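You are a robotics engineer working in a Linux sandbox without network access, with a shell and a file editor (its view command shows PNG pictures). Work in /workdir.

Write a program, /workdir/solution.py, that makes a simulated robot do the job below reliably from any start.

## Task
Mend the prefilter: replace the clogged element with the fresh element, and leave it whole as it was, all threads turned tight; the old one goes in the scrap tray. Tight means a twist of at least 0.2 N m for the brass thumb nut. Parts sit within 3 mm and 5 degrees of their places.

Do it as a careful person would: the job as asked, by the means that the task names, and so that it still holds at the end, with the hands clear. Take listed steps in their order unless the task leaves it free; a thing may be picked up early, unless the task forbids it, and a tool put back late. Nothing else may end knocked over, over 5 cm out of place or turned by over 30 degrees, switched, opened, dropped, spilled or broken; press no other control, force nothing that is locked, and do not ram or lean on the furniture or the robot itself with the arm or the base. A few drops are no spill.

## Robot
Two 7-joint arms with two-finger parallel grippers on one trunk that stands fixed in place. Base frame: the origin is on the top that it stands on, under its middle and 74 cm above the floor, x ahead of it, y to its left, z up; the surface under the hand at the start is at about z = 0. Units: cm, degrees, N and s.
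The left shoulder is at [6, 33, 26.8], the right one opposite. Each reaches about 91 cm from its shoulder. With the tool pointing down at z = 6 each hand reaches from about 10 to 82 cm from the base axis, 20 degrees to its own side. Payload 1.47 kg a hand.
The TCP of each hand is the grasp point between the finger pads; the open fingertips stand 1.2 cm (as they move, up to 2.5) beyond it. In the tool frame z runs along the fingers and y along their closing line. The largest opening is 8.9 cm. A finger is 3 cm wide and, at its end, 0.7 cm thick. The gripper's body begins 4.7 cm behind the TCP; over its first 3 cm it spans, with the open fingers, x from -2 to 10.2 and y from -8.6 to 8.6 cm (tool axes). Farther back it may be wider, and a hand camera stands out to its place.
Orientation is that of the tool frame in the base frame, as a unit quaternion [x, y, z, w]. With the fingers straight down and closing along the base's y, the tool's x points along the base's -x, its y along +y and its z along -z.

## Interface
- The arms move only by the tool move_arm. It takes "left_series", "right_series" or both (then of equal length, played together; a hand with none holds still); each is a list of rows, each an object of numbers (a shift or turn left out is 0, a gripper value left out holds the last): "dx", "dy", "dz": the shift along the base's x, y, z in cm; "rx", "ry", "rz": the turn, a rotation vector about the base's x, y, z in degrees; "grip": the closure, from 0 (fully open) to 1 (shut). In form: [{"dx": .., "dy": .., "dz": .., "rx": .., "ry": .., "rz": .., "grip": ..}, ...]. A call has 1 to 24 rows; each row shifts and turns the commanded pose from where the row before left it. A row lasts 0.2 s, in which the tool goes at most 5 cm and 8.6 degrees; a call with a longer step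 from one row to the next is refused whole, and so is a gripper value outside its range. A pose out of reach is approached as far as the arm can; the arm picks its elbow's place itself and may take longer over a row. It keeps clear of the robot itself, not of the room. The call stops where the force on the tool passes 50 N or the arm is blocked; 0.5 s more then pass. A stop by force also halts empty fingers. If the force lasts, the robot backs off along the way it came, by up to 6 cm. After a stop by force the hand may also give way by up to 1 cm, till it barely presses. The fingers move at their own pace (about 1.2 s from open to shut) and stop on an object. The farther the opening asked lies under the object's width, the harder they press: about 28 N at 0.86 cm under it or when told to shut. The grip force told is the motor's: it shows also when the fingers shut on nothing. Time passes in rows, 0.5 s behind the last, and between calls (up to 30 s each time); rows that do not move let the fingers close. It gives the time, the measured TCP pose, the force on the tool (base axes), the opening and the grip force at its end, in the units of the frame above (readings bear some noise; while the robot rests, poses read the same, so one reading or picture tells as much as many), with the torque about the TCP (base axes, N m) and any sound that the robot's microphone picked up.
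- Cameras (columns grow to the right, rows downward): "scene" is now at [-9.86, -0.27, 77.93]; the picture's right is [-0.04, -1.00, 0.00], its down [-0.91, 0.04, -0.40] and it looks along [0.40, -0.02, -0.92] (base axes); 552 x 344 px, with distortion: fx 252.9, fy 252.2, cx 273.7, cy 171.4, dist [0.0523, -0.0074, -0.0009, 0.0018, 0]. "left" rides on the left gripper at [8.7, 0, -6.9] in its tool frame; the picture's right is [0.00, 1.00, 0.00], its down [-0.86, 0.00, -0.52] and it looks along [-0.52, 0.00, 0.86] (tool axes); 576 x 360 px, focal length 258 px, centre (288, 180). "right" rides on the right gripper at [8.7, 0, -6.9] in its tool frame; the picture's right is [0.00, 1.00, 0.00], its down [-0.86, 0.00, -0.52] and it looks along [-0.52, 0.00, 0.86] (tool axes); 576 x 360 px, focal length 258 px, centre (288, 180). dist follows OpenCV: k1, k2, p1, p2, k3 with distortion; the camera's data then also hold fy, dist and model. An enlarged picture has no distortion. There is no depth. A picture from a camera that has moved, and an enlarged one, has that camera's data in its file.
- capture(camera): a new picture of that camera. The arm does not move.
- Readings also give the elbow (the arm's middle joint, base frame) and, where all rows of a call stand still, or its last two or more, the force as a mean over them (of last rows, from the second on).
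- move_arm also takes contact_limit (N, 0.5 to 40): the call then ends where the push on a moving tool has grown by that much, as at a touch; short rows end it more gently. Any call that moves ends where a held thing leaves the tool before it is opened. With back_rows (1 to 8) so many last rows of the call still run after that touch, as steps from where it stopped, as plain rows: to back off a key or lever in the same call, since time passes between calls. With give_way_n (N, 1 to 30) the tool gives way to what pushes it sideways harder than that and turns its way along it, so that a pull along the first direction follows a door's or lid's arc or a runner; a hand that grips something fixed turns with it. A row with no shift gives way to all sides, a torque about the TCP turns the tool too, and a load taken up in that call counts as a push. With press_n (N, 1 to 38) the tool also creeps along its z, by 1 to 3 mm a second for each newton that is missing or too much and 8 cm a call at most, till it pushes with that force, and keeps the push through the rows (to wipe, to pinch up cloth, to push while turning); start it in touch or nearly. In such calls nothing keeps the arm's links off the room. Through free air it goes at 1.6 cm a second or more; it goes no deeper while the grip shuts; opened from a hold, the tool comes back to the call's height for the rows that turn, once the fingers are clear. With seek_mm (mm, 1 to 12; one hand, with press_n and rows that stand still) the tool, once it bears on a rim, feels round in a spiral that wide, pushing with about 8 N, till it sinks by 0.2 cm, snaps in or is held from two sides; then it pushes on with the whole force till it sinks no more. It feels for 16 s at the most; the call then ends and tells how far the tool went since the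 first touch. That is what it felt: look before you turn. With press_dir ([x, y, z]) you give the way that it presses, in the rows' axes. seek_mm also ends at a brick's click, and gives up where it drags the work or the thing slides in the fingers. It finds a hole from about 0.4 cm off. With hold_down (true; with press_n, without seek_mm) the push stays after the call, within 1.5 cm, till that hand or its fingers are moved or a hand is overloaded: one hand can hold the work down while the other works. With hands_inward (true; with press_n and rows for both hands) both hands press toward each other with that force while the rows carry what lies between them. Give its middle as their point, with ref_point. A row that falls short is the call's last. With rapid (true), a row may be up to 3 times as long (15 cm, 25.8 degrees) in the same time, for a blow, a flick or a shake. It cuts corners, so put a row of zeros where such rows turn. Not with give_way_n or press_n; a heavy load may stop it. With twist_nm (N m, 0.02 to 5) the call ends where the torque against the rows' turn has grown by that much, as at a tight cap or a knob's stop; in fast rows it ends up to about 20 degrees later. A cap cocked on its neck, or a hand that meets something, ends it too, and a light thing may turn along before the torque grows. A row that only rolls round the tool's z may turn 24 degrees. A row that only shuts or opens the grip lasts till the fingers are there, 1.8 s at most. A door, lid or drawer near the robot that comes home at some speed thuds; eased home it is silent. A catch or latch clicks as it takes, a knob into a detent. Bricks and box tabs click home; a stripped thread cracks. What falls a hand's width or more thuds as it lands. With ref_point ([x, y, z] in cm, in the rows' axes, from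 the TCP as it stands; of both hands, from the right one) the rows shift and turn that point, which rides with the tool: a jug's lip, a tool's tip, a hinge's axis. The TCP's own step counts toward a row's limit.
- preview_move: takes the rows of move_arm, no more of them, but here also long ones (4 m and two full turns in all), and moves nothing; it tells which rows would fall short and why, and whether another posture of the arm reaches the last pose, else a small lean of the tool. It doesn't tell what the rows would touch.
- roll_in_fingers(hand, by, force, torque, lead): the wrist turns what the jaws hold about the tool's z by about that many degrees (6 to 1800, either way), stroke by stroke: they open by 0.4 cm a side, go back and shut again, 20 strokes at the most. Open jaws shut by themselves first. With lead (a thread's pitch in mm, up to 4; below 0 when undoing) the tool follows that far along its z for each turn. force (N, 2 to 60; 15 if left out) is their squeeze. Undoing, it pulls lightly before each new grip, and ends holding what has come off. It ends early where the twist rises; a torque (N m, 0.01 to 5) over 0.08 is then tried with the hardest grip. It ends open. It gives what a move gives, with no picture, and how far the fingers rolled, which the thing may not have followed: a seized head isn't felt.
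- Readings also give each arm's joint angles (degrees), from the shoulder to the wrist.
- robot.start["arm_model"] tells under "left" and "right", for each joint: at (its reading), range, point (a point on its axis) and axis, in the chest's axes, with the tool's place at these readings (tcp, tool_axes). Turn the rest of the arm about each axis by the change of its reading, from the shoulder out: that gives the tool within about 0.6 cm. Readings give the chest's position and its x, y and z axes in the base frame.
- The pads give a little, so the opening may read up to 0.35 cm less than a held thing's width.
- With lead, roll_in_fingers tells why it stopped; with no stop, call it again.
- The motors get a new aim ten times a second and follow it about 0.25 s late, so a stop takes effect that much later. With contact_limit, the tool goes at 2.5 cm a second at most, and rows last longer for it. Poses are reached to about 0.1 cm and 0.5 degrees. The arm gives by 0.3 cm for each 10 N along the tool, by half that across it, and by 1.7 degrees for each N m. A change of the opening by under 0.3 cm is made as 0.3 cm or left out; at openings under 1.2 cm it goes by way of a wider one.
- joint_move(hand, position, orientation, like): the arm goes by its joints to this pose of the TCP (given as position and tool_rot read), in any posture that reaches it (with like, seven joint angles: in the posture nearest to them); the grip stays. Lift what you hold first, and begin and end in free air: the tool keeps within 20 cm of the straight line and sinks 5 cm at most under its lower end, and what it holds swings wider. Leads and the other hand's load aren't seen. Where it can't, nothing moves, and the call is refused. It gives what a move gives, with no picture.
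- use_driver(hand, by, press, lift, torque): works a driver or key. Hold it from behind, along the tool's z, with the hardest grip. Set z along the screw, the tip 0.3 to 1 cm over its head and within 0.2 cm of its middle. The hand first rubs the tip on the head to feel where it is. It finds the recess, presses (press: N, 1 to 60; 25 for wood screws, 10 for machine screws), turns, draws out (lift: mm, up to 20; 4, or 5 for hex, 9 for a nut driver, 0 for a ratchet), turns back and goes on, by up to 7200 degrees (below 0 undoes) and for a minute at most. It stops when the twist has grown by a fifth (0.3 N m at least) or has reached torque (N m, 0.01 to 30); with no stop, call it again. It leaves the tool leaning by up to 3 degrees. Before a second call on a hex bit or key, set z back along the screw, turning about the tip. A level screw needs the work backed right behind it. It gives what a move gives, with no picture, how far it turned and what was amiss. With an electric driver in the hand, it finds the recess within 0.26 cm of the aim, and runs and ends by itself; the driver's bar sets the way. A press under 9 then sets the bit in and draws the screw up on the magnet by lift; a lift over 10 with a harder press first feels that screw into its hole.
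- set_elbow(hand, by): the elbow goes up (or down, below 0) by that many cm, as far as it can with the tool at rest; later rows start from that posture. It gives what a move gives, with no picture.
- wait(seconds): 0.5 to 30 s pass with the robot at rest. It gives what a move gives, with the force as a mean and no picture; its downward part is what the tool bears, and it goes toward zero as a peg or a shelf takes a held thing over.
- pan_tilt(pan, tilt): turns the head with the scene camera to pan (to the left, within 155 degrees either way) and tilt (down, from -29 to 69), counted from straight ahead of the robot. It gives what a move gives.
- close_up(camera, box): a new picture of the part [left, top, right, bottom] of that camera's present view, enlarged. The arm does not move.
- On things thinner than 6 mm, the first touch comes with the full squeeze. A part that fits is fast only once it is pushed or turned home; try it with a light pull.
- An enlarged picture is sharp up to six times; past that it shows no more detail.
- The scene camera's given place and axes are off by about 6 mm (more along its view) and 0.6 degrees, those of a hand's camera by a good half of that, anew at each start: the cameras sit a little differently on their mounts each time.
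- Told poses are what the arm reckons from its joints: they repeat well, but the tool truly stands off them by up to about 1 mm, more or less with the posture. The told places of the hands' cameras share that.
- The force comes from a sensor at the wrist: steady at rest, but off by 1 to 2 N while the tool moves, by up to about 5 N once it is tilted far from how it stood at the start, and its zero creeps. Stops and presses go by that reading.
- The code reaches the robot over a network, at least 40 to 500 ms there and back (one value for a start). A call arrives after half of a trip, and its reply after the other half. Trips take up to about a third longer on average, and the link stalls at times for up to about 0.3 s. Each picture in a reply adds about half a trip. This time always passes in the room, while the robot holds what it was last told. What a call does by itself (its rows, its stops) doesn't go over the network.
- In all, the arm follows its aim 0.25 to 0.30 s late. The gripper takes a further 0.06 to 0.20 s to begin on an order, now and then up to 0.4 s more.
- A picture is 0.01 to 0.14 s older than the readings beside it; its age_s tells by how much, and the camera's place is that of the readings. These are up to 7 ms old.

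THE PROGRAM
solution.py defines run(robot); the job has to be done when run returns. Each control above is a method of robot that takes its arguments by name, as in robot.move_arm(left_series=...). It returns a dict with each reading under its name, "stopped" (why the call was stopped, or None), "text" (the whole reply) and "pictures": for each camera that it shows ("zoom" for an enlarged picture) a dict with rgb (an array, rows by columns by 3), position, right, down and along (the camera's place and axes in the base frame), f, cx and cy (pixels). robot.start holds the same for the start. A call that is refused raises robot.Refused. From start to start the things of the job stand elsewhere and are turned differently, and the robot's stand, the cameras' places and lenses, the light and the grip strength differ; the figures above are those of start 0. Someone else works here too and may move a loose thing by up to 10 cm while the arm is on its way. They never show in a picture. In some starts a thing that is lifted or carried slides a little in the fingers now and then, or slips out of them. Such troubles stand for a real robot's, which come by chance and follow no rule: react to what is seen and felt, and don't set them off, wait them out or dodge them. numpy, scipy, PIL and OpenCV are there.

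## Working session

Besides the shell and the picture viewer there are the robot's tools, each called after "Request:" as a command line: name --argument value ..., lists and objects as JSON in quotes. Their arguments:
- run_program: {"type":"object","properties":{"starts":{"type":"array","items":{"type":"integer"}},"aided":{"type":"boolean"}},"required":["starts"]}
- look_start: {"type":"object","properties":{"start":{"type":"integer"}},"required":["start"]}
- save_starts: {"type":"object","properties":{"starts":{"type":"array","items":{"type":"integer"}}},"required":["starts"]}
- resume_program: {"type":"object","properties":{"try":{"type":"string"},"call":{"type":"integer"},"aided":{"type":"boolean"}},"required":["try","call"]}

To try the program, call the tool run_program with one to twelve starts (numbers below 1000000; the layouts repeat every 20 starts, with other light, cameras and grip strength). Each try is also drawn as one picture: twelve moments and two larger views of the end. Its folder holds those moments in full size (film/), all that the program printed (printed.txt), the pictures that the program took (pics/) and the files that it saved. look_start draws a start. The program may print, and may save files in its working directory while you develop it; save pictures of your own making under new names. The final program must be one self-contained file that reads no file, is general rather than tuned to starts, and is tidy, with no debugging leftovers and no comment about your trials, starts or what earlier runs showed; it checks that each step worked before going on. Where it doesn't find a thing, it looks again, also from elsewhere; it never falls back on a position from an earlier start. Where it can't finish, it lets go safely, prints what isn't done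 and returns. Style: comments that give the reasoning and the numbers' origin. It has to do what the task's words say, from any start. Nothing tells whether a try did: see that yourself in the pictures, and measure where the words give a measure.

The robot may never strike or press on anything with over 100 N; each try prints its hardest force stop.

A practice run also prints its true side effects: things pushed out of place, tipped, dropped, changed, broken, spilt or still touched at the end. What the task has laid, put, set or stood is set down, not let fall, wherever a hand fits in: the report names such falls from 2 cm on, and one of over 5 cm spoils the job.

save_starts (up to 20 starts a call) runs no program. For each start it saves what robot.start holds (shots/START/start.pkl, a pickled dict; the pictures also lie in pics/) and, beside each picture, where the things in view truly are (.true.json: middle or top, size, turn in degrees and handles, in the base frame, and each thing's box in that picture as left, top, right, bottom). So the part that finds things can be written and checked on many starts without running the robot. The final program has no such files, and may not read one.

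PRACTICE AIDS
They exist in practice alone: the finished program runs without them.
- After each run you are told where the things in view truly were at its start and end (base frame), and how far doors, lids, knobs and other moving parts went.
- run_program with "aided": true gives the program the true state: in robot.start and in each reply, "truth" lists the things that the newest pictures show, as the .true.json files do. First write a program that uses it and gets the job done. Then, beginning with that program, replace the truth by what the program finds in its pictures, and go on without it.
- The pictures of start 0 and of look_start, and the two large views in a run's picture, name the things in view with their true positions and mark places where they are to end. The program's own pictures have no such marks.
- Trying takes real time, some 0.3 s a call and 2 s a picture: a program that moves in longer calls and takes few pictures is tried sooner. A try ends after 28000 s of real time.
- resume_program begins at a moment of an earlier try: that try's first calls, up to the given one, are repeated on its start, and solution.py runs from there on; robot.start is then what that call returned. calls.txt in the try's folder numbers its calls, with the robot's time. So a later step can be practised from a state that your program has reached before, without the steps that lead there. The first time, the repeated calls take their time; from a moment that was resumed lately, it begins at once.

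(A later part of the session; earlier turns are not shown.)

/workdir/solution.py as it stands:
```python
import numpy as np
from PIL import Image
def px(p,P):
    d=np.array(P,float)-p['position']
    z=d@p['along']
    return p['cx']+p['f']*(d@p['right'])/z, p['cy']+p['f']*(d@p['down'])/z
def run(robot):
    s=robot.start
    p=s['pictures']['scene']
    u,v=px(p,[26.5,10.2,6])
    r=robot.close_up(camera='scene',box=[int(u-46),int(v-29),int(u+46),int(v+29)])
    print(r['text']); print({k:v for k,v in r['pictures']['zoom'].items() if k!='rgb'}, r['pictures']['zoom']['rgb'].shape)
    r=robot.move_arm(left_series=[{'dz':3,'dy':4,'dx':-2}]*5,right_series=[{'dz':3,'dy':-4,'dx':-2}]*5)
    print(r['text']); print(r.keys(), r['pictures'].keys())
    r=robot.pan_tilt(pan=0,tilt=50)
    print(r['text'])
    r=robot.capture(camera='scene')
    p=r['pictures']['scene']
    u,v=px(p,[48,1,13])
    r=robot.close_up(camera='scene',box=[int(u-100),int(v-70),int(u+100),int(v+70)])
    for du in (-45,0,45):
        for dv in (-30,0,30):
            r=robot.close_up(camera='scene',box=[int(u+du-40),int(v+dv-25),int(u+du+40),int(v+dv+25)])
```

```bash
cd /workdir; mkdir -p dev; cat > dev/lib.py <<'E'
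import numpy as np, math, cv2
from scipy.spatial.transform import Rotation as Rot
def px(p,P):
    d=np.array(P,float)-p['position']
    z=d@p['along']
    return p['cx']+p['f']*(d@p['right'])/z, p['cy']+p['f']*(d@p['down'])/z
DOWN=Rot.from_quat([0,1,0,0])
def down(yaw,pitch=0):
    return Rot.from_euler('z',yaw,degrees=True)*Rot.from_euler('y',pitch,degrees=True)*DOWN
class Bot:
    def __init__(s,robot):
        s.r=robot; s.last=robot.start
    def call(s,name,**k):
        r=getattr(s.r,name)(**k)
        if 'left_position' in r: s.last=r
        return r
    def pose(s,h):
        return np.array(s.last[h+'_position'],float),Rot.from_quat(s.last[h+'_tool_rot'])
    def rows(s,h,P=None,R=None,step=4.0,ang=8.0,grip=None):
        p,r=s.pose(h)
        d=np.zeros(3) if P is None else np.array(P,float)-p
        w=np.zeros(3) if R is None else (R*r.inv()).as_rotvec(degrees=True)
        n=max(1,math.ceil(np.linalg.norm(d)/step),math.ceil(np.linalg.norm(w)/ang))
        row=dict(zip(('dx','dy','dz','rx','ry','rz'),map(float,[*(d/n),*(w/n)])))
        if grip is not None: row['grip']=grip
        return [dict(row) for _ in range(n)]
    def go(s,h,P=None,R=None,step=4.0,ang=8.0,grip=None,**k):
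        rows=s.rows(h,P,R,step,ang,grip)
        for i in range(0,len(rows),24):
            r=s.call('move_arm',**{h+'_series':rows[i:i+24]},**k)
            if r['stopped']: break
        s.show(h,'go',r); return r
    def grip(s,h,g):
        r=s.call('move_arm',**{h+'_series':[{'grip':g}]}); s.show(h,'grip',r); return r
    def show(s,h,t,r):
        print(t,h,'t',r['time'],r[h+'_position'],'F',r[h+'_wrist_force'],'T',r[h+'_ft_torque'],'w',r[h+'_gripper_width'],r[h+'_finger_force'],'J',r[h+'_joint angles'],'stop',r['stopped'])
    def zoom(s,cam,P,half=48):
        p=s.r.capture(camera=cam)['pictures'][cam]
        u,v=px(p,P); u=int(u);v=int(v); hv=int(half*0.625)
        return s.r.close_up(camera=cam,box=[u-half,v-hv,u+half,v+hv])['pictures']['zoom']
E
cat > dev/e1.py <<'E'
def run(robot):
    b=Bot(robot)
    b.zoom('scene',[26.5,10.2,6],46)
    r=b.go('left',[25,40,42]); print(r['text'], r.keys(), r['pictures'].keys())
    b.go('right',[25,-30,42])
    r=robot.pan_tilt(pan=0,tilt=50)
    print(r['text'])
    r=robot.capture(camera='scene')
    p=r['pictures']['scene']
    u,v=px(p,[48,1,13])
    r=robot.close_up(camera='scene',box=[int(u-100),int(v-70),int(u+100),int(v+70)])
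    # left hand looks at the leaflet
    b.go('left',[22,-10+10,32],down(30,-20))
    b.zoom('left',[48,1,13],200)
    for P in ([55,-12,18],[47,-3,18],[40,9,18],[55,-14,7],[45,-3,7],[36,6,7]):
        b.zoom('left',P,70)
E
cat dev/lib.py dev/e1.py > solution.py
```

```text
(no output)
```

Request:
run_program --starts '[12]' --aided true

```text
start 12: the program ran to its end; ended at 11 s after 22 calls; force stops 0; side effects: none; picture: runs/004_start12/film.png
truly, at the start (base frame, cm): fresh element middle [12.1, 1.3, 2.5], turned 31.0 degrees; filter cover middle [26.5, 10.3, 7.7], turned -135.0 degrees; brass thumb nut middle [29.9, 13.6, 12.3], turned -135.0 degrees; brass thumb nut middle [23.1, 6.9, 12.3], turned -135.0 degrees; clogged element middle [26.5, 10.3, 6.5], turned -135.0 degrees; scrap top [17.3, -11.7, 0.4], turned -135.0 degrees; leaflet middle [51.0, 1.1, 13.3], turned -138.0 degrees; scrap tray middle [17.3, -11.7, 1.1], turned -135.0 degrees
truly, at the end (base frame, cm): fresh element middle [12.1, 1.3, 2.5], turned 31.0 degrees; filter cover middle [26.5, 10.3, 7.7], turned -135.0 degrees; brass thumb nut middle [29.9, 13.6, 12.3], turned -135.0 degrees; brass thumb nut middle [23.1, 6.9, 12.3], turned -135.0 degrees; clogged element middle [26.5, 10.3, 6.5], turned -135.0 degrees; scrap top [17.3, -11.7, 0.4], turned -135.0 degrees; scrap tray middle [17.3, -11.7, 1.1], turned -135.0 degrees; leaflet middle [51.0, 1.1, 13.3], turned -138.0 degrees
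go left t 2.2 [24.93, 40.07, 41.98] F [-0.6, 0.0, -0.1] T [-0.01, -0.07, -0.01] w 8.88 0.1 J [64.3, -68.4, -25.4, 119.2, -28.6, 123.4, -142.4] stop None
time: 2.2
left_position: [24.93, 40.07, 41.98]
left_tool_rot: [0.0, 1.0, -0.001, 0.002]
left_wrist_force: [-0.6, 0.0, -0.1]
left_ft_torque: [-0.01, -0.07, -0.01]
left_gripper_width: 8.88
left_finger_force: 0.1
left_joint angles: [64.3, -68.4, -25.4, 119.2, -28.6, 123.4, -142.4]
left_elbow: [-3.01, 56.91, 42.0]
right_position: [38.88, -4.49, 31.92]
right_tool_rot: [0.0, 1.0, 0.0, 0.0]
right_wrist_force: [-0.1, 0.0, -0.1]
right_ft_torque: [0.0, -0.01, 0.0]
right_gripper_width: 8.88
right_finger_force: 0.2
right_joint angles: [37.1, -8.6, 3.5, 111.2, 0.6, 77.4, -139.6]
right_elbow: [6.4, -32.31, 56.59]
left joints allow a turn about the tool's z of: [90.0, -360.0]
chest position: [0.01, 0.01, 26.8]
chest axes: [[1.0, 0.0001, 0.0], [-0.0001, 1.0, 0.0], [0.0, 0.0, 1.0]]
head pan, tilt: [-11.6, 69.2] dict_keys(['stopped', 'text', 'time', 'left_position', 'left_tool_rot', 'left_wrist_force', 'left_ft_torque', 'left_gripper_width', 'left_finger_force', 'left_joint angles', 'left_elbow', 'right_position', 'right_tool_rot', 'right_wrist_force', 'right_ft_torque', 'right_gripper_width', 'right_finger_force', 'right_joint angles', 'right_elbow', "left joints allow a turn about the tool's z of", 'chest position', 'chest axes', 'head pan, tilt', 'truth', 'pictures']) dict_keys([])
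go right t 4.4 [24.94, -30.05, 41.93] F [0.4, -0.1, 0.2] T [0.02, 0.08, 0.0] w 8.88 0.0 J [31.9, -51.8, -9.8, 123.8, -7.8, 107.3, -156.5] stop None
time: 5.8
left_position: [24.96, 40.03, 41.99]
left_tool_rot: [0.0, 1.0, 0.0, 0.0]
left_wrist_force: [0.0, -0.1, 0.1]
left_ft_torque: [0.0, -0.01, -0.01]
left_gripper_width: 8.88
left_finger_force: 0.1
left_joint angles: [64.4, -68.2, -25.4, 119.1, -28.5, 123.5, -142.3]
left_elbow: [-3.0, 56.91, 42.11]
right_position: [24.94, -30.03, 42.01]
right_tool_rot: [0.0, 1.0, 0.0, 0.0]
right_wrist_force: [0.0, 0.3, -0.4]
right_ft_torque: [-0.04, 0.01, 0.01]
right_gripper_width: 8.88
right_finger_force: 0.1
right_joint angles: [31.9, -51.5, -9.7, 123.5, -7.9, 107.5, -156.5]
right_elbow: [-10.3, -44.21, 49.11]
chest position: [0.01, 0.01, 26.8]
chest axes: [[1.0, 0.0, 0.0], [0.0, 1.0, 0.0], [0.0, 0.0, 1.0]]
head pan, tilt: [-0.1, 50.0]
go left t 8.9 [22.05, -0.06, 31.99] F [0.4, -0.3, 0.0] T [0.02, 0.06, 0.03] w 8.88 0.1 J [58.7, -19.3, 14.9, 121.8, -14.9, 81.8, -74.7] stop None
```

```bash
cd /workdir; ls -R runs/004_start12; cat runs/004_start12/calls.txt | head -30; cat > mont.py <<'E'
import sys,glob
from PIL import Image, ImageDraw
out=sys.argv[1]; cols=int(sys.argv[2]); fs=[f for a in sys.argv[3:] for f in sorted(glob.glob(a))]
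ims=[Image.open(f).convert('RGB') for f in fs]
w=max(i.width for i in ims); h=max(i.height for i in ims)
W=Image.new('RGB',(w*cols,h*((len(ims)+cols-1)//cols)))
for k,i in enumerate(ims):
    ImageDraw.Draw(i).text((3,3),fs[k].replace('runs/','').replace('pics/',''),fill=(255,255,0))
    W.paste(i,(w*(k%cols),h*(k//cols)))
W.save(out)
E
python3 mont.py pics/m.png 3 'runs/004_start12/pics/*zoom.png'
```

```text
runs/004_start12:
calls.txt
film
film.png
pics
printed.txt
solution.py

runs/004_start12/film:
00_0s.png
01_0s.png
02_0s.png
03_0s.png
04_6s.png
05_6s.png
06_6s.png
07_6s.png
08_11s.png
09_11s.png
10_11s.png
11_11s.png

runs/004_start12/pics:
000_left.json
000_left.png
000_right.json
000_right.png
000_scene.json
000_scene.png
001_scene.json
001_scene.png
002_zoom.json
002_zoom.png
007_scene.json
007_scene.png
008_zoom.json
008_zoom.png
010_left.json
010_left.png
011_zoom.json
011_zoom.png
012_left.json
012_left.png
013_zoom.json
013_zoom.png
014_left.json
014_left.png
015_zoom.json
015_zoom.png
016_left.json
016_left.png
017_zoom.json
017_zoom.png
018_left.json
018_left.png
019_zoom.json
019_zoom.png
020_left.json
020_left.png
021_zoom.json
021_zoom.png
023_left.json
023_left.png
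024_zoom.json
024_zoom.png
1 0.1 s capture
2 0.2 s close_up
3 2.2 s move_arm
4 4.4 s move_arm
5 5.8 s pan_tilt
6 5.8 s capture
7 6.0 s close_up
8 8.9 s move_arm
9 9.1 s capture
10 9.2 s close_up
11 9.4 s capture
12 9.6 s close_up
13 9.7 s capture
14 9.9 s close_up
15 10.1 s capture
16 10.2 s close_up
17 10.4 s capture
18 10.6 s close_up
19 10.7 s capture
20 10.9 s close_up
21 11.1 s capture
22 11.2 s close_up
```

View /workdir/pics/m.png

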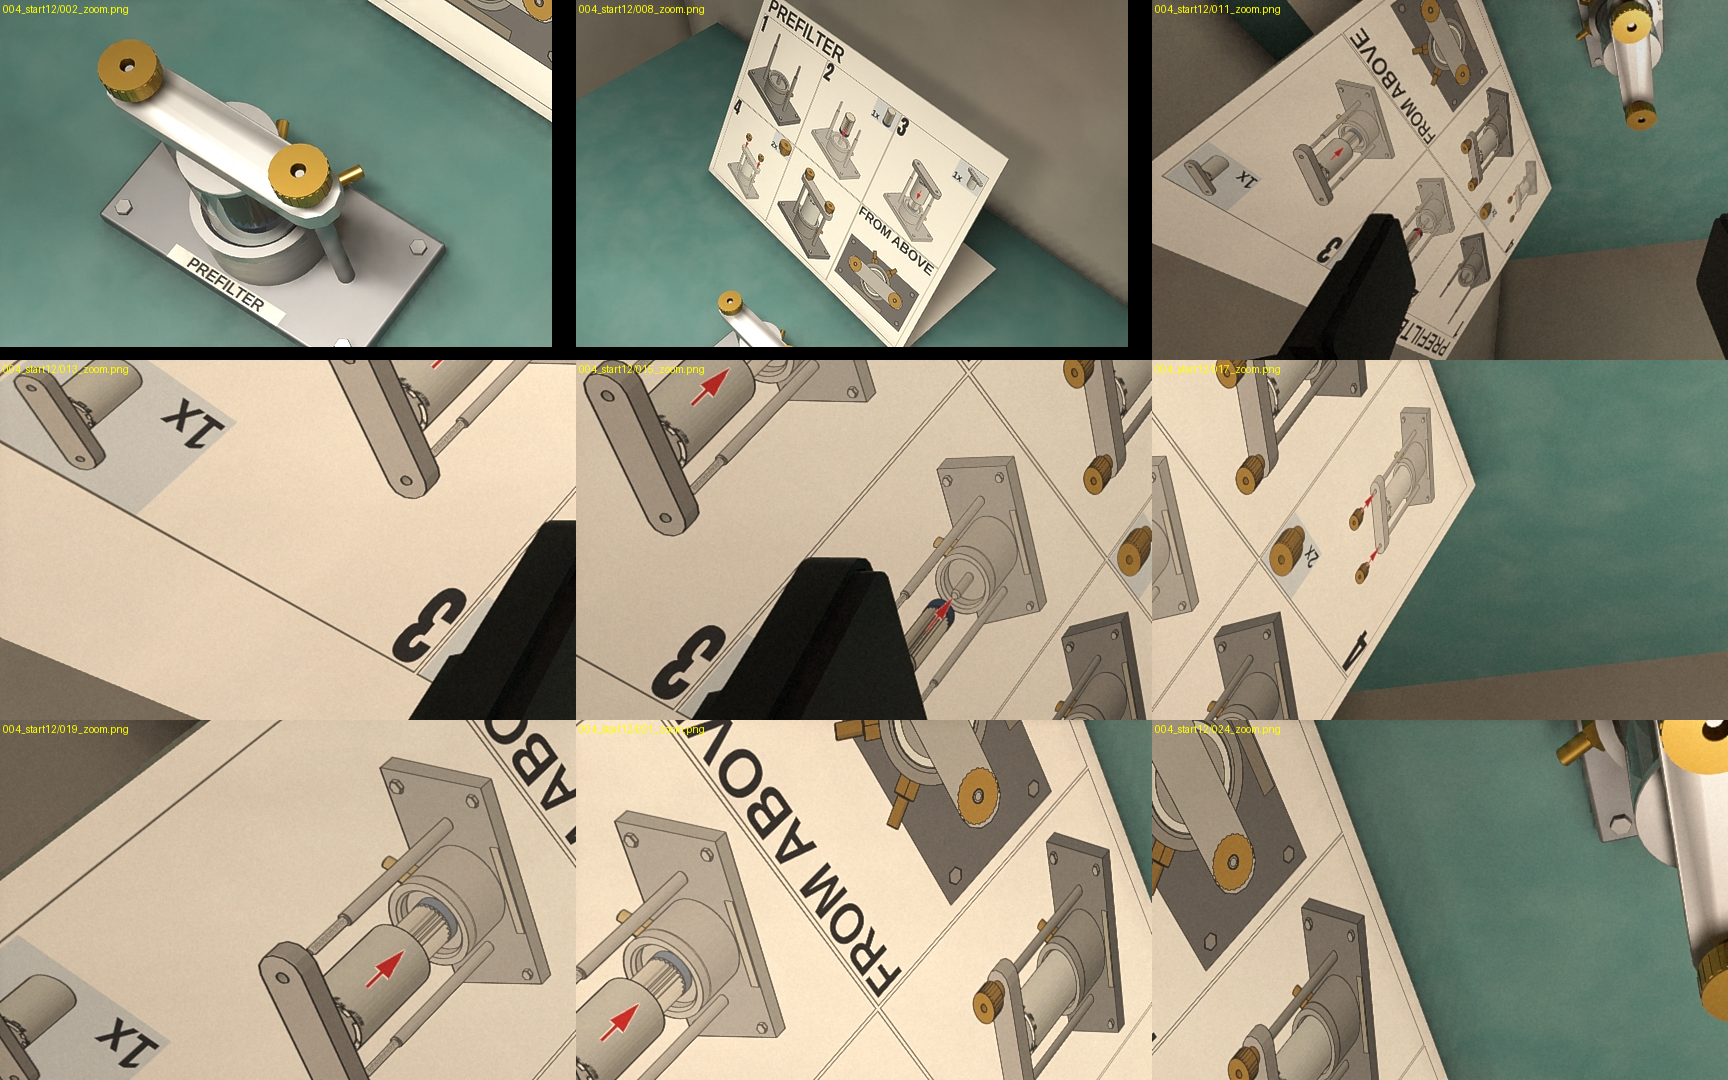

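```bash
cd /workdir; cat > dev/e1.py <<'E'
def run(robot):
    b=Bot(robot)
    r=b.go('left',[25,40,42])
    b.go('right',[25,-30,42])
    r=robot.pan_tilt(pan=0,tilt=50)
    r=robot.capture(camera='scene')
    p=r['pictures']['scene']
    u,v=px(p,[48,1,13]); u=int(u-100); v=int(v-70)
    k=200/552
    for (a,c) in ((200,75),(262,135),(350,190),(180,160),(232,215),(295,280)):
        uu=int(u+a*k); vv=int(v+c*k)
        robot.close_up(camera='scene',box=[uu-40,vv-25,uu+40,vv+25])
    # side views of the filter: camera looks from the left front
    b.go('left',[22,24,22],down(-45,-30))
    b.zoom('left',[26.5,10.2,7],130)
    b.go('left',[20,19,12],down(-45,-55))
    b.zoom('left',[26.5,10.2,7],160)
    b.zoom('left',[26.5,10.2,10],70)
    b.zoom('left',[26.5,10.2,4],70)
    b.zoom('left',[29.9,13.6,12],50)
    b.zoom('left',[23.1,6.9,12],50)
    b.go('left',[20,17,12],down(-100,-45))
    b.zoom('left',[12.1,1.3,2.5],48)
    b.zoom('left',[26.5,10.2,7],160)
E
cat dev/lib.py dev/e1.py > solution.py
```

```text
(no output)
```

Request:
run_program --starts '[12]' --aided true

```text
start 12: the program ran to its end; ended at 13 s after 29 calls; force stops 0; side effects: none; picture: runs/005_start12/film.png
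truly, at the start (base frame, cm): fresh element middle [12.1, 1.3, 2.5], turned 31.0 degrees; filter cover middle [26.5, 10.3, 7.7], turned -135.0 degrees; brass thumb nut middle [29.9, 13.6, 12.3], turned -135.0 degrees; brass thumb nut middle [23.1, 6.9, 12.3], turned -135.0 degrees; clogged element middle [26.5, 10.3, 6.5], turned -135.0 degrees; scrap top [17.3, -11.7, 0.4], turned -135.0 degrees; leaflet middle [51.0, 1.1, 13.3], turned -138.0 degrees; scrap tray middle [17.3, -11.7, 1.1], turned -135.0 degrees
truly, at the end (base frame, cm): fresh element middle [12.1, 1.3, 2.5], turned 31.0 degrees; filter cover middle [26.5, 10.3, 7.7], turned -135.0 degrees; brass thumb nut middle [29.9, 13.6, 12.3], turned -135.0 degrees; brass thumb nut middle [23.1, 6.9, 12.3], turned -135.0 degrees; clogged element middle [26.5, 10.3, 6.5], turned -135.0 degrees; scrap top [17.3, -11.7, 0.4], turned -135.0 degrees; leaflet middle [51.0, 1.1, 13.3], turned -138.0 degrees
go left t 1.8 [24.95, 40.12, 42.02] F [0.1, -0.1, 0.2] T [0.01, 0.01, -0.02] w 8.88 0.1 J [64.4, -68.4, -25.4, 119.1, -28.6, 123.5, -142.4] stop None
go right t 4.2 [24.96, -30.02, 42.02] F [0.0, 0.1, -0.5] T [-0.01, 0.01, -0.01] w 8.88 0.0 J [31.9, -51.6, -9.7, 123.5, -7.9, 107.4, -156.5] stop None
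go left t 8.6 [22.76, 28.21, 27.32] F [0.2, -0.4, 0.2] T [0.05, 0.04, 0.01] w 8.88 0.1 J [70.6, -106.5, -21.0, 162.9, -33.3, 101.7, -152.7] stop None
go left t 9.7 [22.77, 28.24, 27.34] F [0.2, -0.2, 0.2] T [0.02, 0.04, 0.01] w 8.88 0.0 J [70.6, -106.5, -21.0, 162.9, -33.3, 101.7, -152.6] stop None
go left t 12.2 [22.79, 28.15, 27.24] F [0.2, -0.3, 0.3] T [0.05, 0.05, 0.01] w 8.88 0.2 J [70.7, -106.6, -21.3, 163.0, -33.4, 101.6, -152.9] stop None
```

```bash
cd /workdir; python3 mont.py pics/m.png 3 'runs/005_start12/pics/*zoom.png'
```

```text
(no output)
```

View /workdir/pics/m.png

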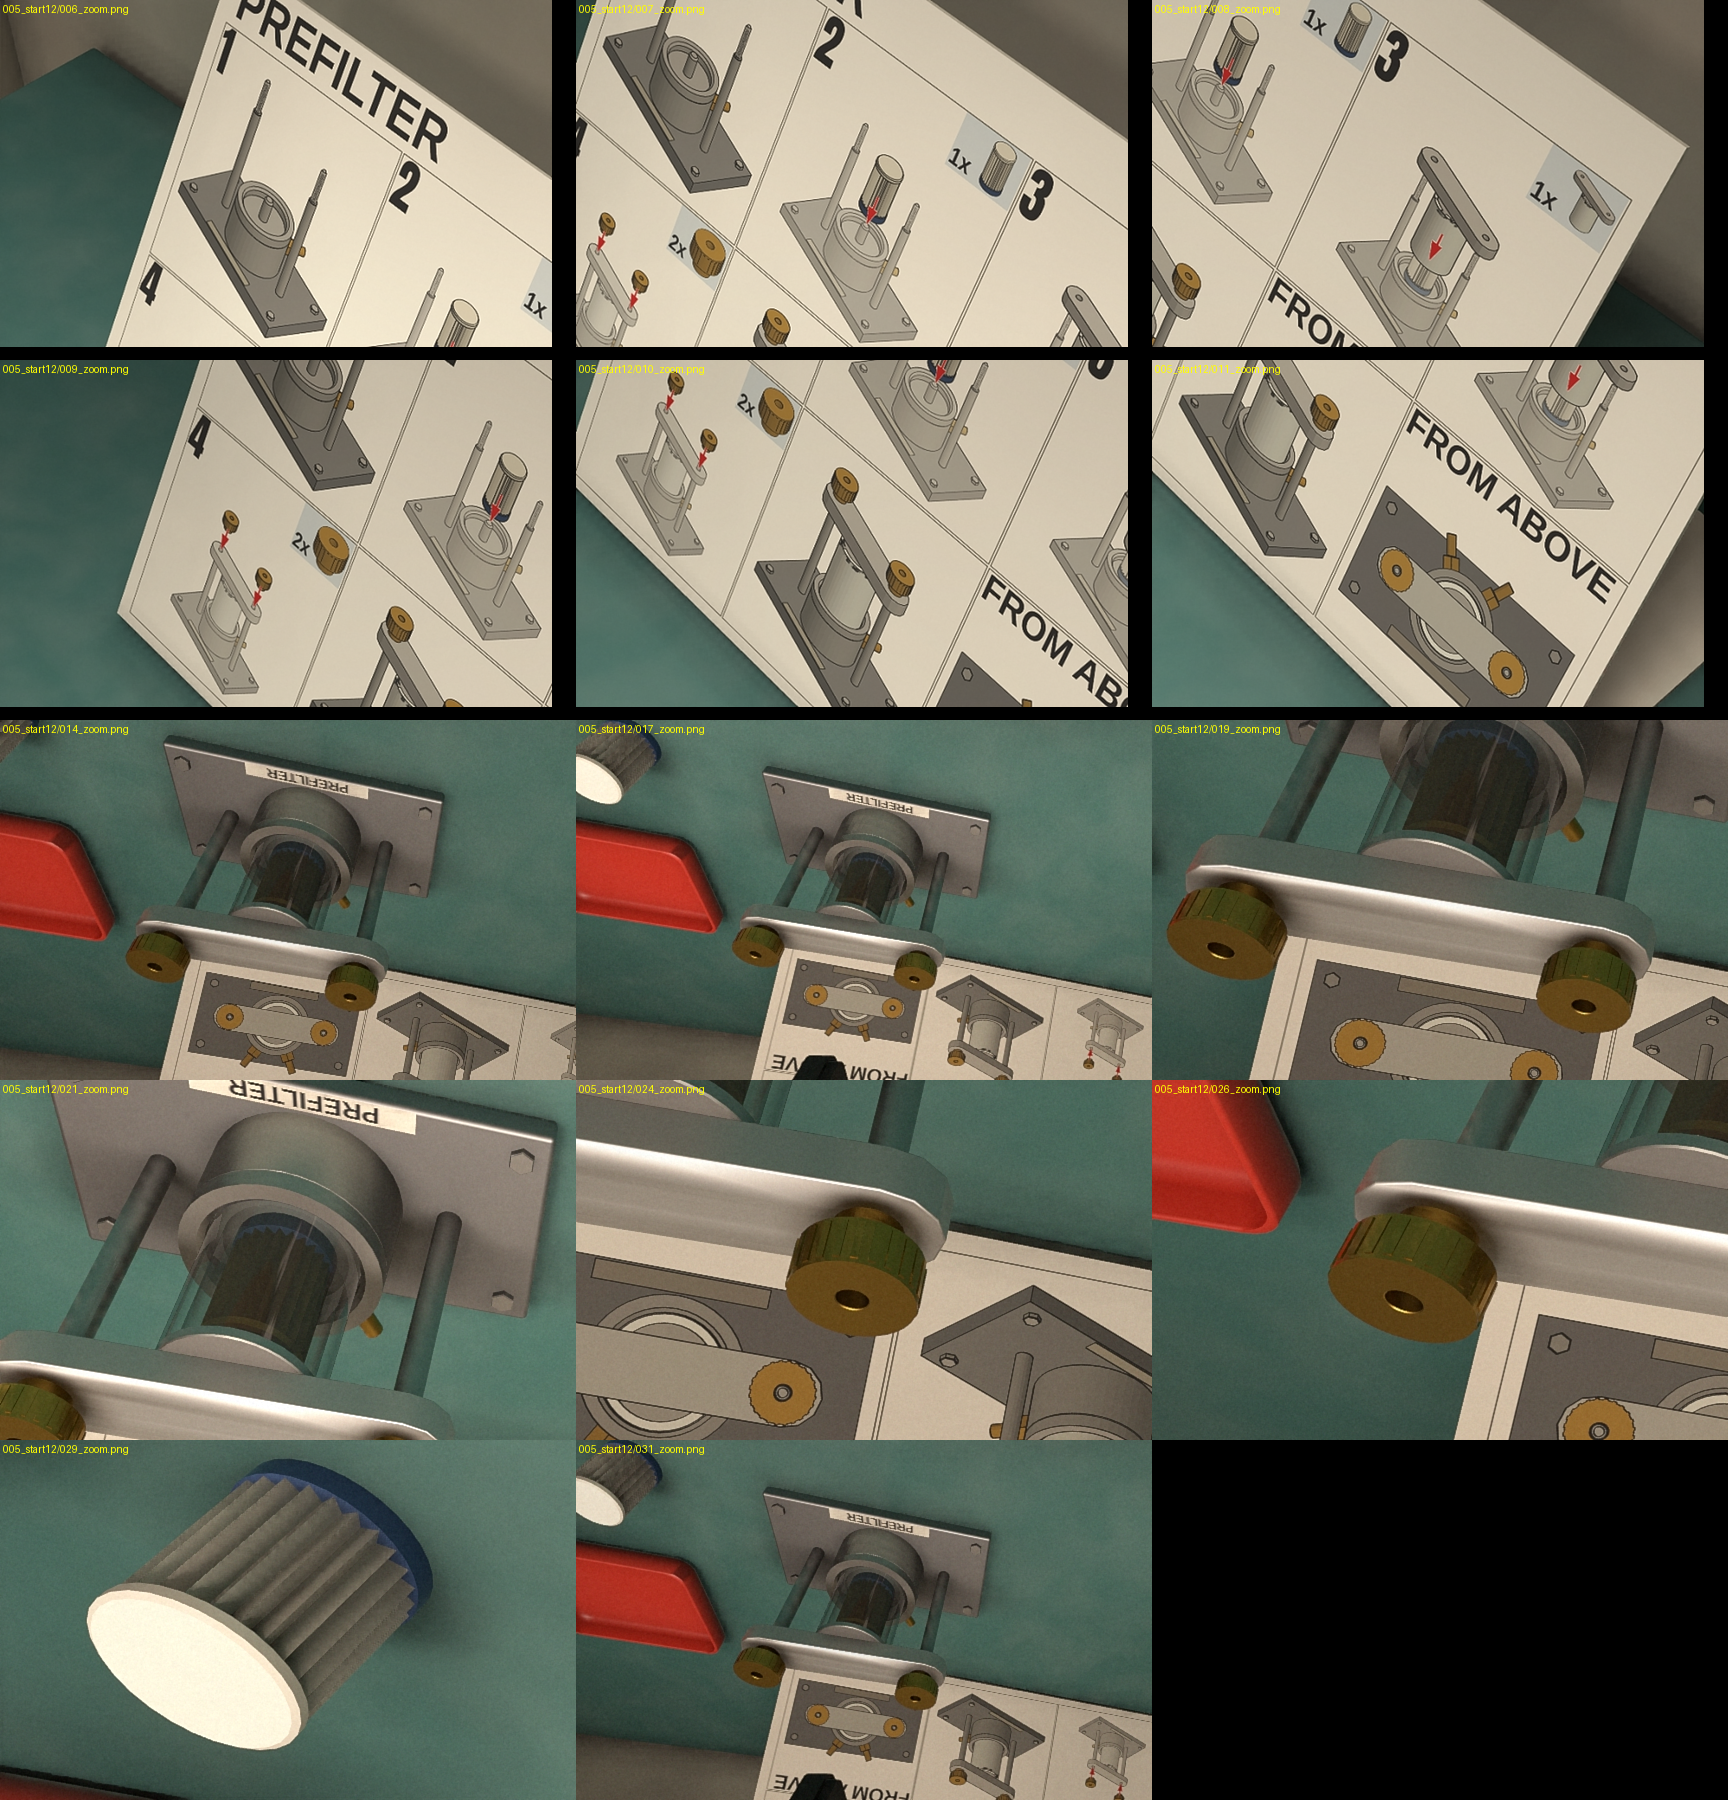

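```bash
cd /workdir; cat > dev/e1.py <<'E'
def truth(r,names=('brass thumb nut',)):
    for t in r.get('truth',[]) if isinstance(r.get('truth'),list) else r['truth']['things']:
        if t['name'] in names: print('   TRUE',t)
def run(robot):
    b=Bot(robot)
    print(robot.start['truth'])
    r=b.go('left',[25,40,35])
    h='right'
    b.go(h,[30,-14,25],down(0))
    b.go(h,[30,-14,5],down(0))
    for g in (0,0.3,0.5,0.65,0.72,0.85,1.0):
        b.grip(h,g)
        b.go(h,[30,-14,3.2],down(0))
        r=b.go(h,[30,-14,0.5],down(0),step=0.12,contact_limit=3)
        r=b.call('wait',seconds=0.5); b.show(h,'wait',r)
        b.go(h,[30,-14,5],down(0))
    b.grip(h,0.5)
    b.go(h,[30,-14,25],down(0))
    b.go(h,[23.1,6.85,22],down(-45))
    b.go(h,[23.1,6.85,14.3],down(-45),step=2)
    r=robot.capture(camera='right'); truth(r)
    b.zoom('right',[23.1,6.85,12.6],70)
    r=b.call('roll_in_fingers',hand=h,by=-360,force=30,lead=-1.0)
    print(r['text'])
    r=robot.capture(camera='right'); truth(r)
    b.zoom('right',[23.1,6.85,12.6],70)
E
cat dev/lib.py dev/e1.py > solution.py
```

```text
(no output)
```

Request:
run_program --starts '[0]' --aided true

```text
start 0: the program ran to its end; ended at 107 s after 49 calls; force stops 0; side effects: none; picture: runs/006_start0/film.png
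truly, at the start (base frame, cm): fresh element middle [31.3, 3.0, 2.5], turned 113.0 degrees; filter cover middle [26.5, 10.2, 7.7], turned -135.0 degrees; brass thumb nut middle [29.9, 13.6, 12.3], turned -135.0 degrees; brass thumb nut middle [23.1, 6.9, 12.3], turned -135.0 degrees; clogged element middle [26.5, 10.2, 6.5], turned -135.0 degrees; scrap top [17.3, -11.7, 0.4], turned -135.0 degrees; leaflet middle [65.2, 19.3, 13.3], turned -156.0 degrees; scrap tray middle [17.3, -11.7, 1.1], turned -135.0 degrees
truly, at the end (base frame, cm): fresh element middle [31.3, 3.0, 2.5], turned 113.0 degrees; filter cover middle [26.5, 10.2, 7.7], turned -135.0 degrees; brass thumb nut middle [29.9, 13.6, 12.3], turned -135.0 degrees; brass thumb nut middle [23.1, 6.9, 12.4], turned -135.0 degrees; clogged element middle [26.5, 10.2, 6.5], turned -135.0 degrees; scrap top [17.3, -11.7, 0.4], turned -135.0 degrees; scrap tray middle [17.3, -11.7, 1.1], turned -135.0 degrees; leaflet middle [65.2, 19.3, 13.3], turned -156.0 degrees
 -4.8, 21.1, -138.3] stop stopped in row 9 (right hand): the force on the tool changed by as much as was asked; the commanded pose now lies on the row's line, as far along as the tool got
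wait right t 59.4 [29.96, -13.99, 2.45] F [-0.2, -0.3, 0.5] T [0.04, -0.03, 0.01] w 0.0 22.8 J [67.0, -3.8, -29.8, 162.3, -4.8, 21.1, -138.3] stop None
go right t 60.5 [30.01, -14.1, 5.01] F [-0.2, 0.1, 0.4] T [-0.03, -0.03, 0.02] w 0.0 22.2 J [64.4, -10.6, -28.4, 162.1, -11.4, 27.6, -133.2] stop None
grip right t 62.4 [29.98, -14.09, 5.03] F [-0.2, 0.0, 0.2] T [0.0, -0.04, 0.01] w 4.48 0.1 J [64.4, -10.7, -28.4, 162.1, -11.4, 27.7, -133.1] stop None
go right t 64.3 [29.96, -13.94, 24.92] F [-0.5, -0.3, 0.2] T [0.03, -0.07, 0.0] w 4.48 0.0 J [61.7, -36.0, -19.2, 143.6, -11.7, 70.9, -130.5] stop None
go right t 67.2 [23.2, 6.78, 21.96] F [0.2, -0.3, 0.0] T [0.04, 0.02, 0.01] w 4.48 0.0 J [64.7, -6.1, 1.7, 125.1, 0.5, 61.2, -68.7] stop None
go right t 69.7 [23.14, 6.96, 14.34] F [0.0, -0.4, 0.2] T [0.06, -0.02, 0.02] w 4.48 0.1 J [64.2, -0.2, 2.6, 132.0, 0.0, 48.1, -68.0] stop None
   TRUE {'name': 'brass thumb nut', 'centre': [29.9, 13.6, 12.3], 'size': [2.6, 2.6, 1.8], 'yaw': -135.0, 'tilt': 0, 'foot_top_z': [11.4, 13.2]}
   TRUE {'name': 'brass thumb nut', 'centre': [23.1, 6.9, 12.3], 'size': [2.6, 2.6, 1.8], 'yaw': -135.0, 'tilt': 0, 'foot_top_z': [11.4, 13.2]}
time: 105.3
left_position: [24.97, 39.99, 34.96]
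left_tool_rot: [0.001, 1.0, 0.0, 0.0]
left_wrist_force: [0.3, 0.1, -0.1]
left_mean force: [0.18, 0.1, -0.1]
left_ft_torque: [-0.03, 0.04, 0.01]
left_gripper_width: 8.88
left_finger_force: 0.1
left_joint angles: [49.5, -71.2, -27.7, 134.7, -28.2, 111.6, -151.4]
left_elbow: [-9.22, 54.51, 40.69]
right_position: [23.12, 6.85, 14.49]
right_tool_rot: [0.384, 0.923, 0.002, 0.0]
right_wrist_force: [0.1, -0.4, 0.2]
right_mean force: [0.14, -0.43, 0.25]
right_ft_torque: [0.06, 0.0, 0.0]
right_gripper_width: 3.88
right_finger_force: 0.0
right_joint angles: [51.2, -0.6, 15.5, 132.3, 0.3, 48.1, -68.3]
right_elbow: [7.89, -28.4, 56.19]
chest position: [0.0, 0.0, 26.81]
chest axes: [[1.0, 0.0, 0.0], [0.0, 1.0, 0.0], [0.0, 0.0, 1.0]]
head pan, tilt: [-2.5, 66.3]
fingers rolled: -360.0
strokes: 3
   TRUE {'name': 'brass thumb nut', 'centre': [29.9, 13.6, 12.3], 'size': [2.6, 2.6, 1.8], 'yaw': -135.0, 'tilt': 0, 'foot_top_z': [11.4, 13.2]}
   TRUE {'name': 'brass thumb nut', 'centre': [23.1, 6.9, 12.4], 'size': [2.6, 2.6, 1.8], 'yaw': -135.0, 'tilt': 0, 'foot_top_z': [11.5, 13.3]}
```

```bash
cd /workdir; cut -c1-220 runs/006_start0/printed.txt | grep -E '^(wait|grip|\[|\{)'; tail -12 runs/006_start0/calls.txt;  python3 mont.py pics/m.png 3 'runs/006_start0/pics/0[1-9]*.png'
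```

```text
[{'name': 'fresh element', 'centre': [31.3, 3.0, 2.5], 'size': [3.2, 3.2, 5.0], 'yaw': 113.0, 'tilt': 0, 'foot_top_z': [0.0, 5.0]}, {'name': 'filter cover', 'centre': [26.5, 10.2, 7.7], 'size': [12.8, 4.8, 7.4], 'yaw': -
grip right t 6.9 [30.03, -14.0, 5.1] F [0.1, 0.0, 0.2] T [0.0, 0.02, 0.0] w 8.88 0.0 J [65.1, -10.8, -29.1, 161.8, -11.2, 28.0, -133.6] stop None
wait right t 13.8 [30.03, -13.98, 1.22] F [0.0, 0.5, 0.7] T [-0.04, -0.01, 0.01] w 8.88 0.0 J [68.2, -0.2, -29.9, 162.3, -0.5, 17.9, -141.3] stop None
grip right t 16.6 [29.93, -13.98, 5.01] F [0.2, 0.2, 0.1] T [-0.03, 0.03, -0.01] w 6.2 0.1 J [65.4, -10.7, -29.3, 162.0, -11.3, 27.8, -133.5] stop None
wait right t 22.2 [30.08, -14.03, 2.08] F [0.4, 0.1, 0.0] T [-0.01, 0.06, 0.01] w 6.2 0.0 J [67.8, -2.7, -30.5, 162.3, -4.1, 20.0, -138.8] stop None
grip right t 24.9 [29.96, -14.02, 4.97] F [0.2, 0.2, 0.2] T [-0.03, 0.03, 0.0] w 4.4 0.0 J [65.3, -10.5, -29.3, 162.0, -11.2, 27.6, -133.6] stop None
wait right t 30.0 [29.95, -14.02, 2.38] F [0.0, -0.1, 0.2] T [0.03, 0.03, 0.01] w 4.4 0.1 J [67.4, -3.7, -30.3, 162.5, -5.3, 20.8, -137.8] stop None
grip right t 32.3 [30.02, -14.03, 5.0] F [-0.2, 0.3, 0.2] T [-0.04, -0.03, 0.0] w 3.08 0.1 J [65.2, -10.5, -29.1, 161.9, -11.1, 27.7, -133.8] stop None
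wait right t 37.2 [30.06, -13.92, 2.5] F [0.0, -0.2, 0.1] T [0.01, 0.01, 0.02] w 3.08 0.1 J [67.3, -3.8, -30.1, 162.2, -5.4, 21.1, -137.7] stop None
grip right t 39.6 [29.97, -14.02, 4.96] F [0.1, 0.0, -0.1] T [-0.01, 0.01, 0.0] w 2.48 0.0 J [65.0, -10.5, -29.0, 162.0, -11.0, 27.6, -133.8] stop None
wait right t 44.5 [30.0, -14.01, 2.53] F [-0.1, 0.0, 0.4] T [0.0, -0.02, 0.02] w 2.48 0.0 J [67.3, -3.9, -30.3, 162.1, -4.6, 21.7, -138.7] stop None
grip right t 47.1 [30.02, -13.98, 4.99] F [0.2, -0.1, 0.4] T [0.02, 0.02, 0.01] w 1.27 0.2 J [64.9, -10.5, -28.8, 162.0, -11.4, 27.5, -133.4] stop None
wait right t 51.8 [29.99, -14.03, 2.55] F [0.0, -0.2, 0.1] T [0.04, -0.01, 0.01] w 1.27 0.0 J [67.1, -4.0, -30.0, 162.3, -5.1, 21.4, -138.1] stop None
grip right t 54.5 [30.02, -13.97, 4.96] F [-0.1, 0.0, -0.3] T [0.01, -0.02, 0.0] w 0.0 22.1 J [64.7, -10.4, -28.6, 162.0, -11.2, 27.5, -133.5] stop None
wait right t 59.4 [29.96, -13.99, 2.45] F [-0.2, -0.3, 0.5] T [0.04, -0.03, 0.01] w 0.0 22.8 J [67.0, -3.8, -29.8, 162.3, -4.8, 21.1, -138.3] stop None
grip right t 62.4 [29.98, -14.09, 5.03] F [-0.2, 0.0, 0.2] T [0.0, -0.04, 0.01] w 4.48 0.1 J [64.4, -10.7, -28.4, 162.1, -11.4, 27.7, -133.1] stop None
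38 60.5 s move_arm
39 62.4 s move_arm
40 64.3 s move_arm
41 67.2 s move_arm
42 69.7 s move_arm
43 70.0 s capture
44 70.4 s capture
45 71.0 s close_up
46 105.3 s roll_in_fingers
47 105.6 s capture
48 106.1 s capture
49 106.6 s close_up
```

View /workdir/pics/m.png

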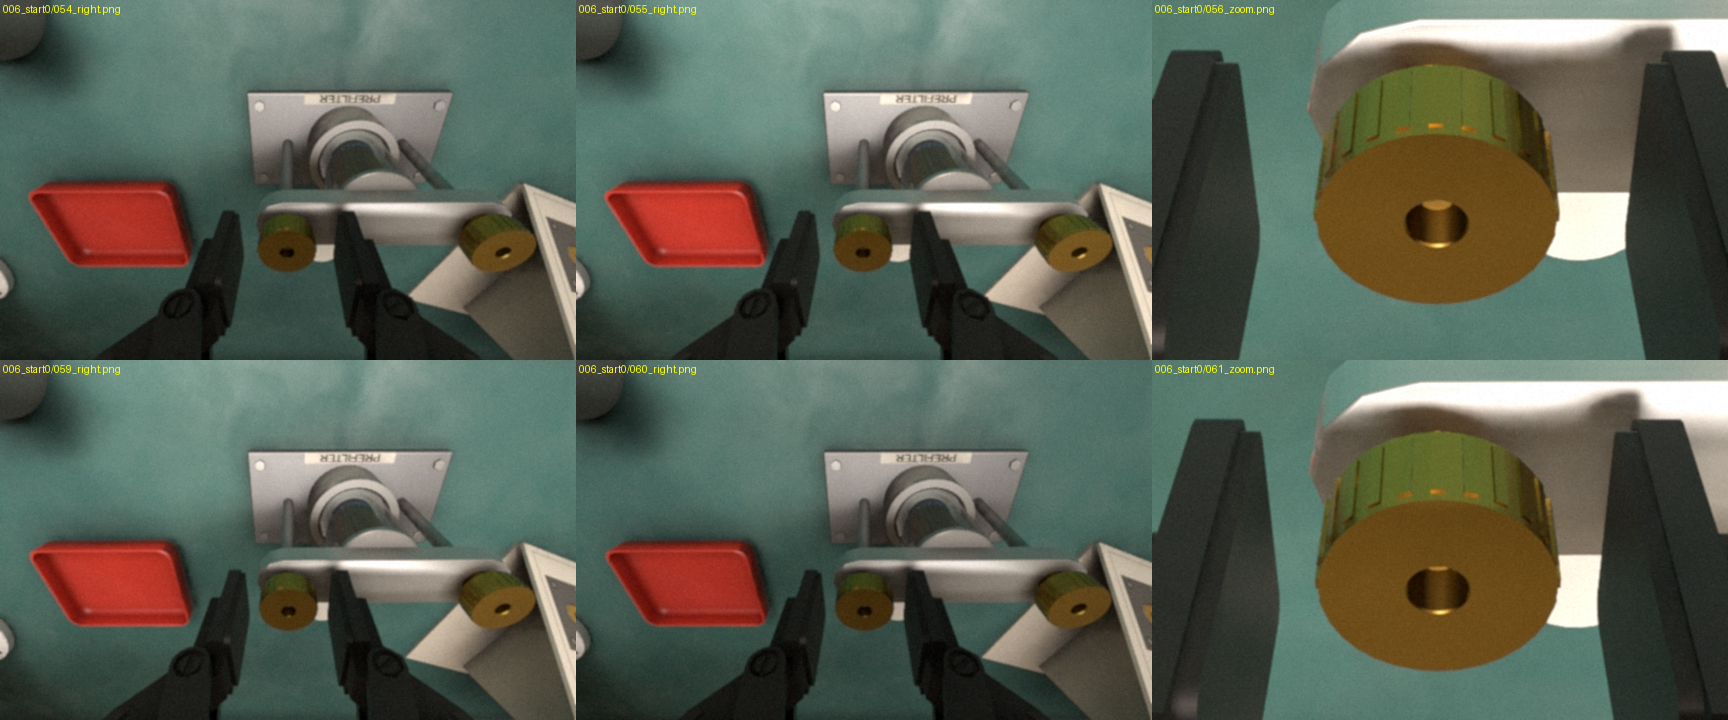

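View /workdir/runs/006_start0/film.png

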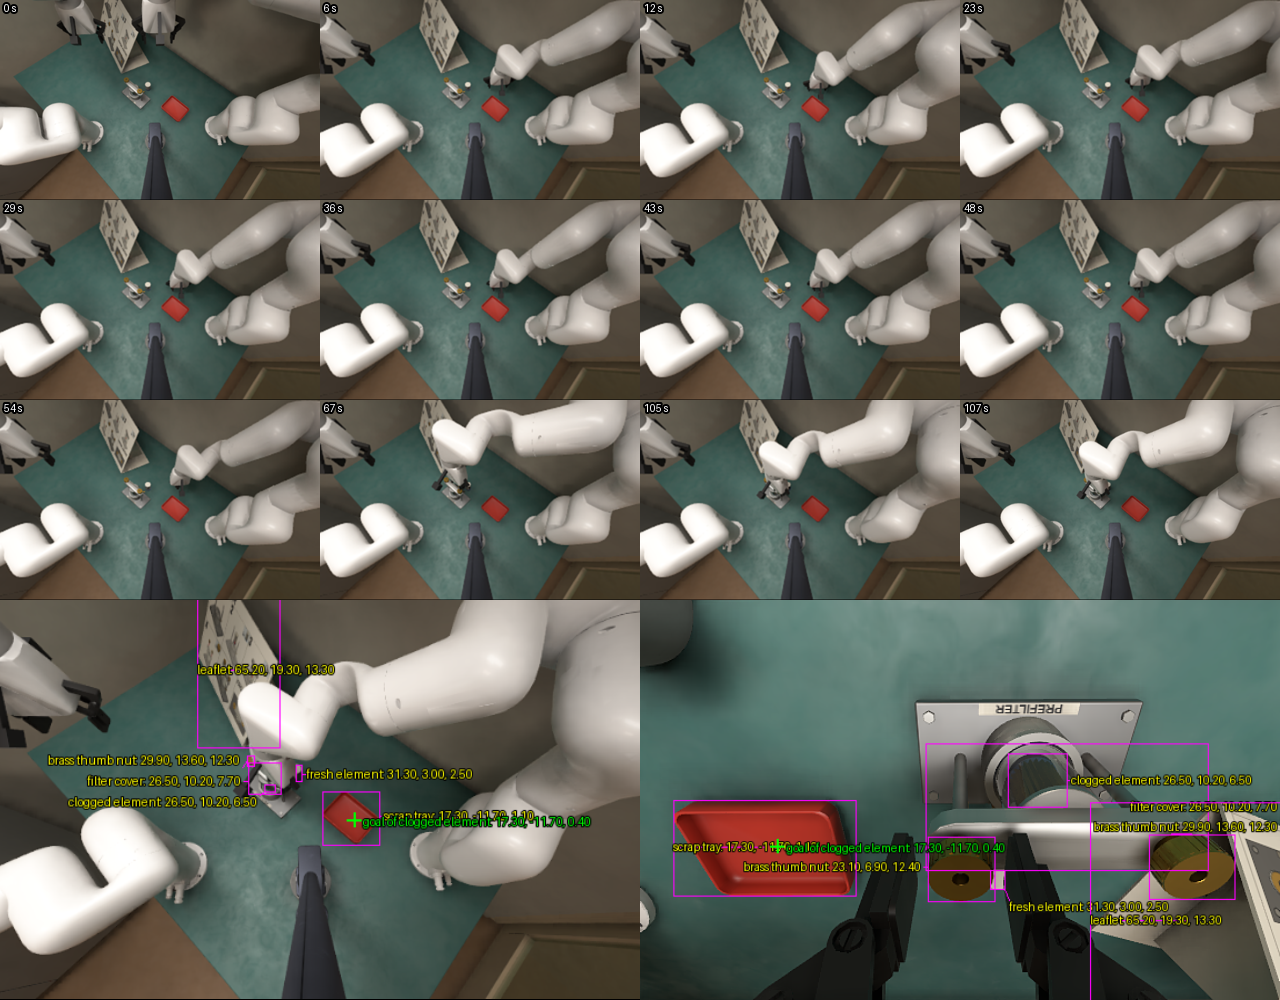

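```bash
cd /workdir; cat >> dev/lib.py <<'E'
def truth(r,names=('brass thumb nut',)):
    for t in r.get('truth',[]):
        if t['name'] in names: print('   TRUE',t['name'],t.get('centre'),t.get('yaw'),t.get('tilt'))
def extra(r):
    return [l for l in r['text'].split('\n') if not l.startswith(('left_','right_','chest','head','time'))]
E
cat > dev/e1.py <<'E'
def run(robot):
    b=Bot(robot); h='right'
    for i in range(4):
        r=b.call('roll_in_fingers',hand=h,by=-1800,force=15,lead=-1.0)
        b.show(h,'roll',r); print(extra(r))
        r2=robot.capture(camera='right'); truth(r2)
        b.zoom('right',[23.1,6.85,13],70)
        if r['right_gripper_width']<2.8: break
    p,R=b.pose(h)
    b.go(h,p+[0,0,3],step=1)
    r2=robot.capture(camera='right'); truth(r2)
    b.zoom('right',[23.1,6.85,14],90)
E
cat dev/lib.py dev/e1.py > solution.py
```

```text
(no output)
```

Request:
resume_program --try "runs/006_start0" --call 46 --aided true

```text
start 0: the program ran to its end; ended at 271 s after 16 calls; force stops 0; side effects: sf nut is still touched; picture: runs/007_start0/film.png
truly, at the start (base frame, cm): fresh element middle [31.3, 3.0, 2.5], turned 113.0 degrees; filter cover middle [26.5, 10.2, 7.7], turned -135.0 degrees; brass thumb nut middle [29.9, 13.6, 12.3], turned -135.0 degrees; brass thumb nut middle [23.1, 6.9, 12.3], turned -135.0 degrees; clogged element middle [26.5, 10.2, 6.5], turned -135.0 degrees; scrap top [17.3, -11.7, 0.4], turned -135.0 degrees; leaflet middle [65.2, 19.3, 13.3], turned -156.0 degrees; scrap tray middle [17.3, -11.7, 1.1], turned -135.0 degrees
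truly, at the end (base frame, cm): fresh element middle [31.3, 3.0, 2.5], turned 113.0 degrees; filter cover middle [26.5, 10.2, 7.7], turned -135.0 degrees; brass thumb nut middle [29.9, 13.6, 12.3], turned -135.0 degrees; brass thumb nut middle [23.1, 6.8, 16.4], turned -56.0 degrees; clogged element middle [26.5, 10.2, 6.5], turned -135.0 degrees; scrap top [17.3, -11.7, 0.4], turned -135.0 degrees; scrap tray middle [17.3, -11.7, 1.1], turned -135.0 degrees; leaflet middle [65.2, 19.3, 13.3], turned -156.0 degrees
roll right t 168.4 [23.13, 6.91, 14.66] F [1.0, -0.7, 0.3] T [0.12, 0.14, 0.01] w 3.96 0.1 J [39.4, 0.0, 27.4, 131.1, 0.1, 49.7, -148.1] stop None
['fingers rolled: -800.0', 'strokes: 5']
   TRUE brass thumb nut [29.9, 13.6, 12.3] -135.0 0
   TRUE brass thumb nut [23.1, 6.9, 12.6] -55.0 0
roll right t 233.6 [23.03, 6.86, 14.8] F [0.7, -0.3, 0.5] T [0.05, 0.1, 0.01] w 3.88 0.0 J [35.2, -0.5, 31.8, 131.3, 0.0, 49.7, -148.2] stop None
['fingers rolled: -720.0', 'strokes: 5']
   TRUE brass thumb nut [29.9, 13.6, 12.3] -135.0 0
   TRUE brass thumb nut [23.1, 6.9, 12.8] -55.0 0
roll right t 266.7 [23.16, 6.93, 15.32] F [0.3, -0.5, -0.7] T [0.07, 0.03, 0.01] w 2.6 27.4 J [34.9, -1.0, 31.9, 131.0, 0.3, 50.2, -148.5] stop it has come off its thread and is still held
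['fingers rolled: -360.0', 'strokes: 3', 'stopped: it has come off its thread and is still held']
   TRUE brass thumb nut [29.9, 13.6, 12.3] -135.0 0
   TRUE brass thumb nut [23.1, 6.8, 13.4] -56.0 1
go right t 269.7 [23.18, 6.94, 18.38] F [0.4, -0.5, -0.6] T [0.08, 0.05, 0.01] w 2.6 27.7 J [34.9, -4.0, 31.5, 128.4, 2.1, 55.4, -150.0] stop None
   TRUE brass thumb nut [29.9, 13.6, 12.3] -135.0 0
   TRUE brass thumb nut [23.1, 6.8, 16.4] -56.0 1
```

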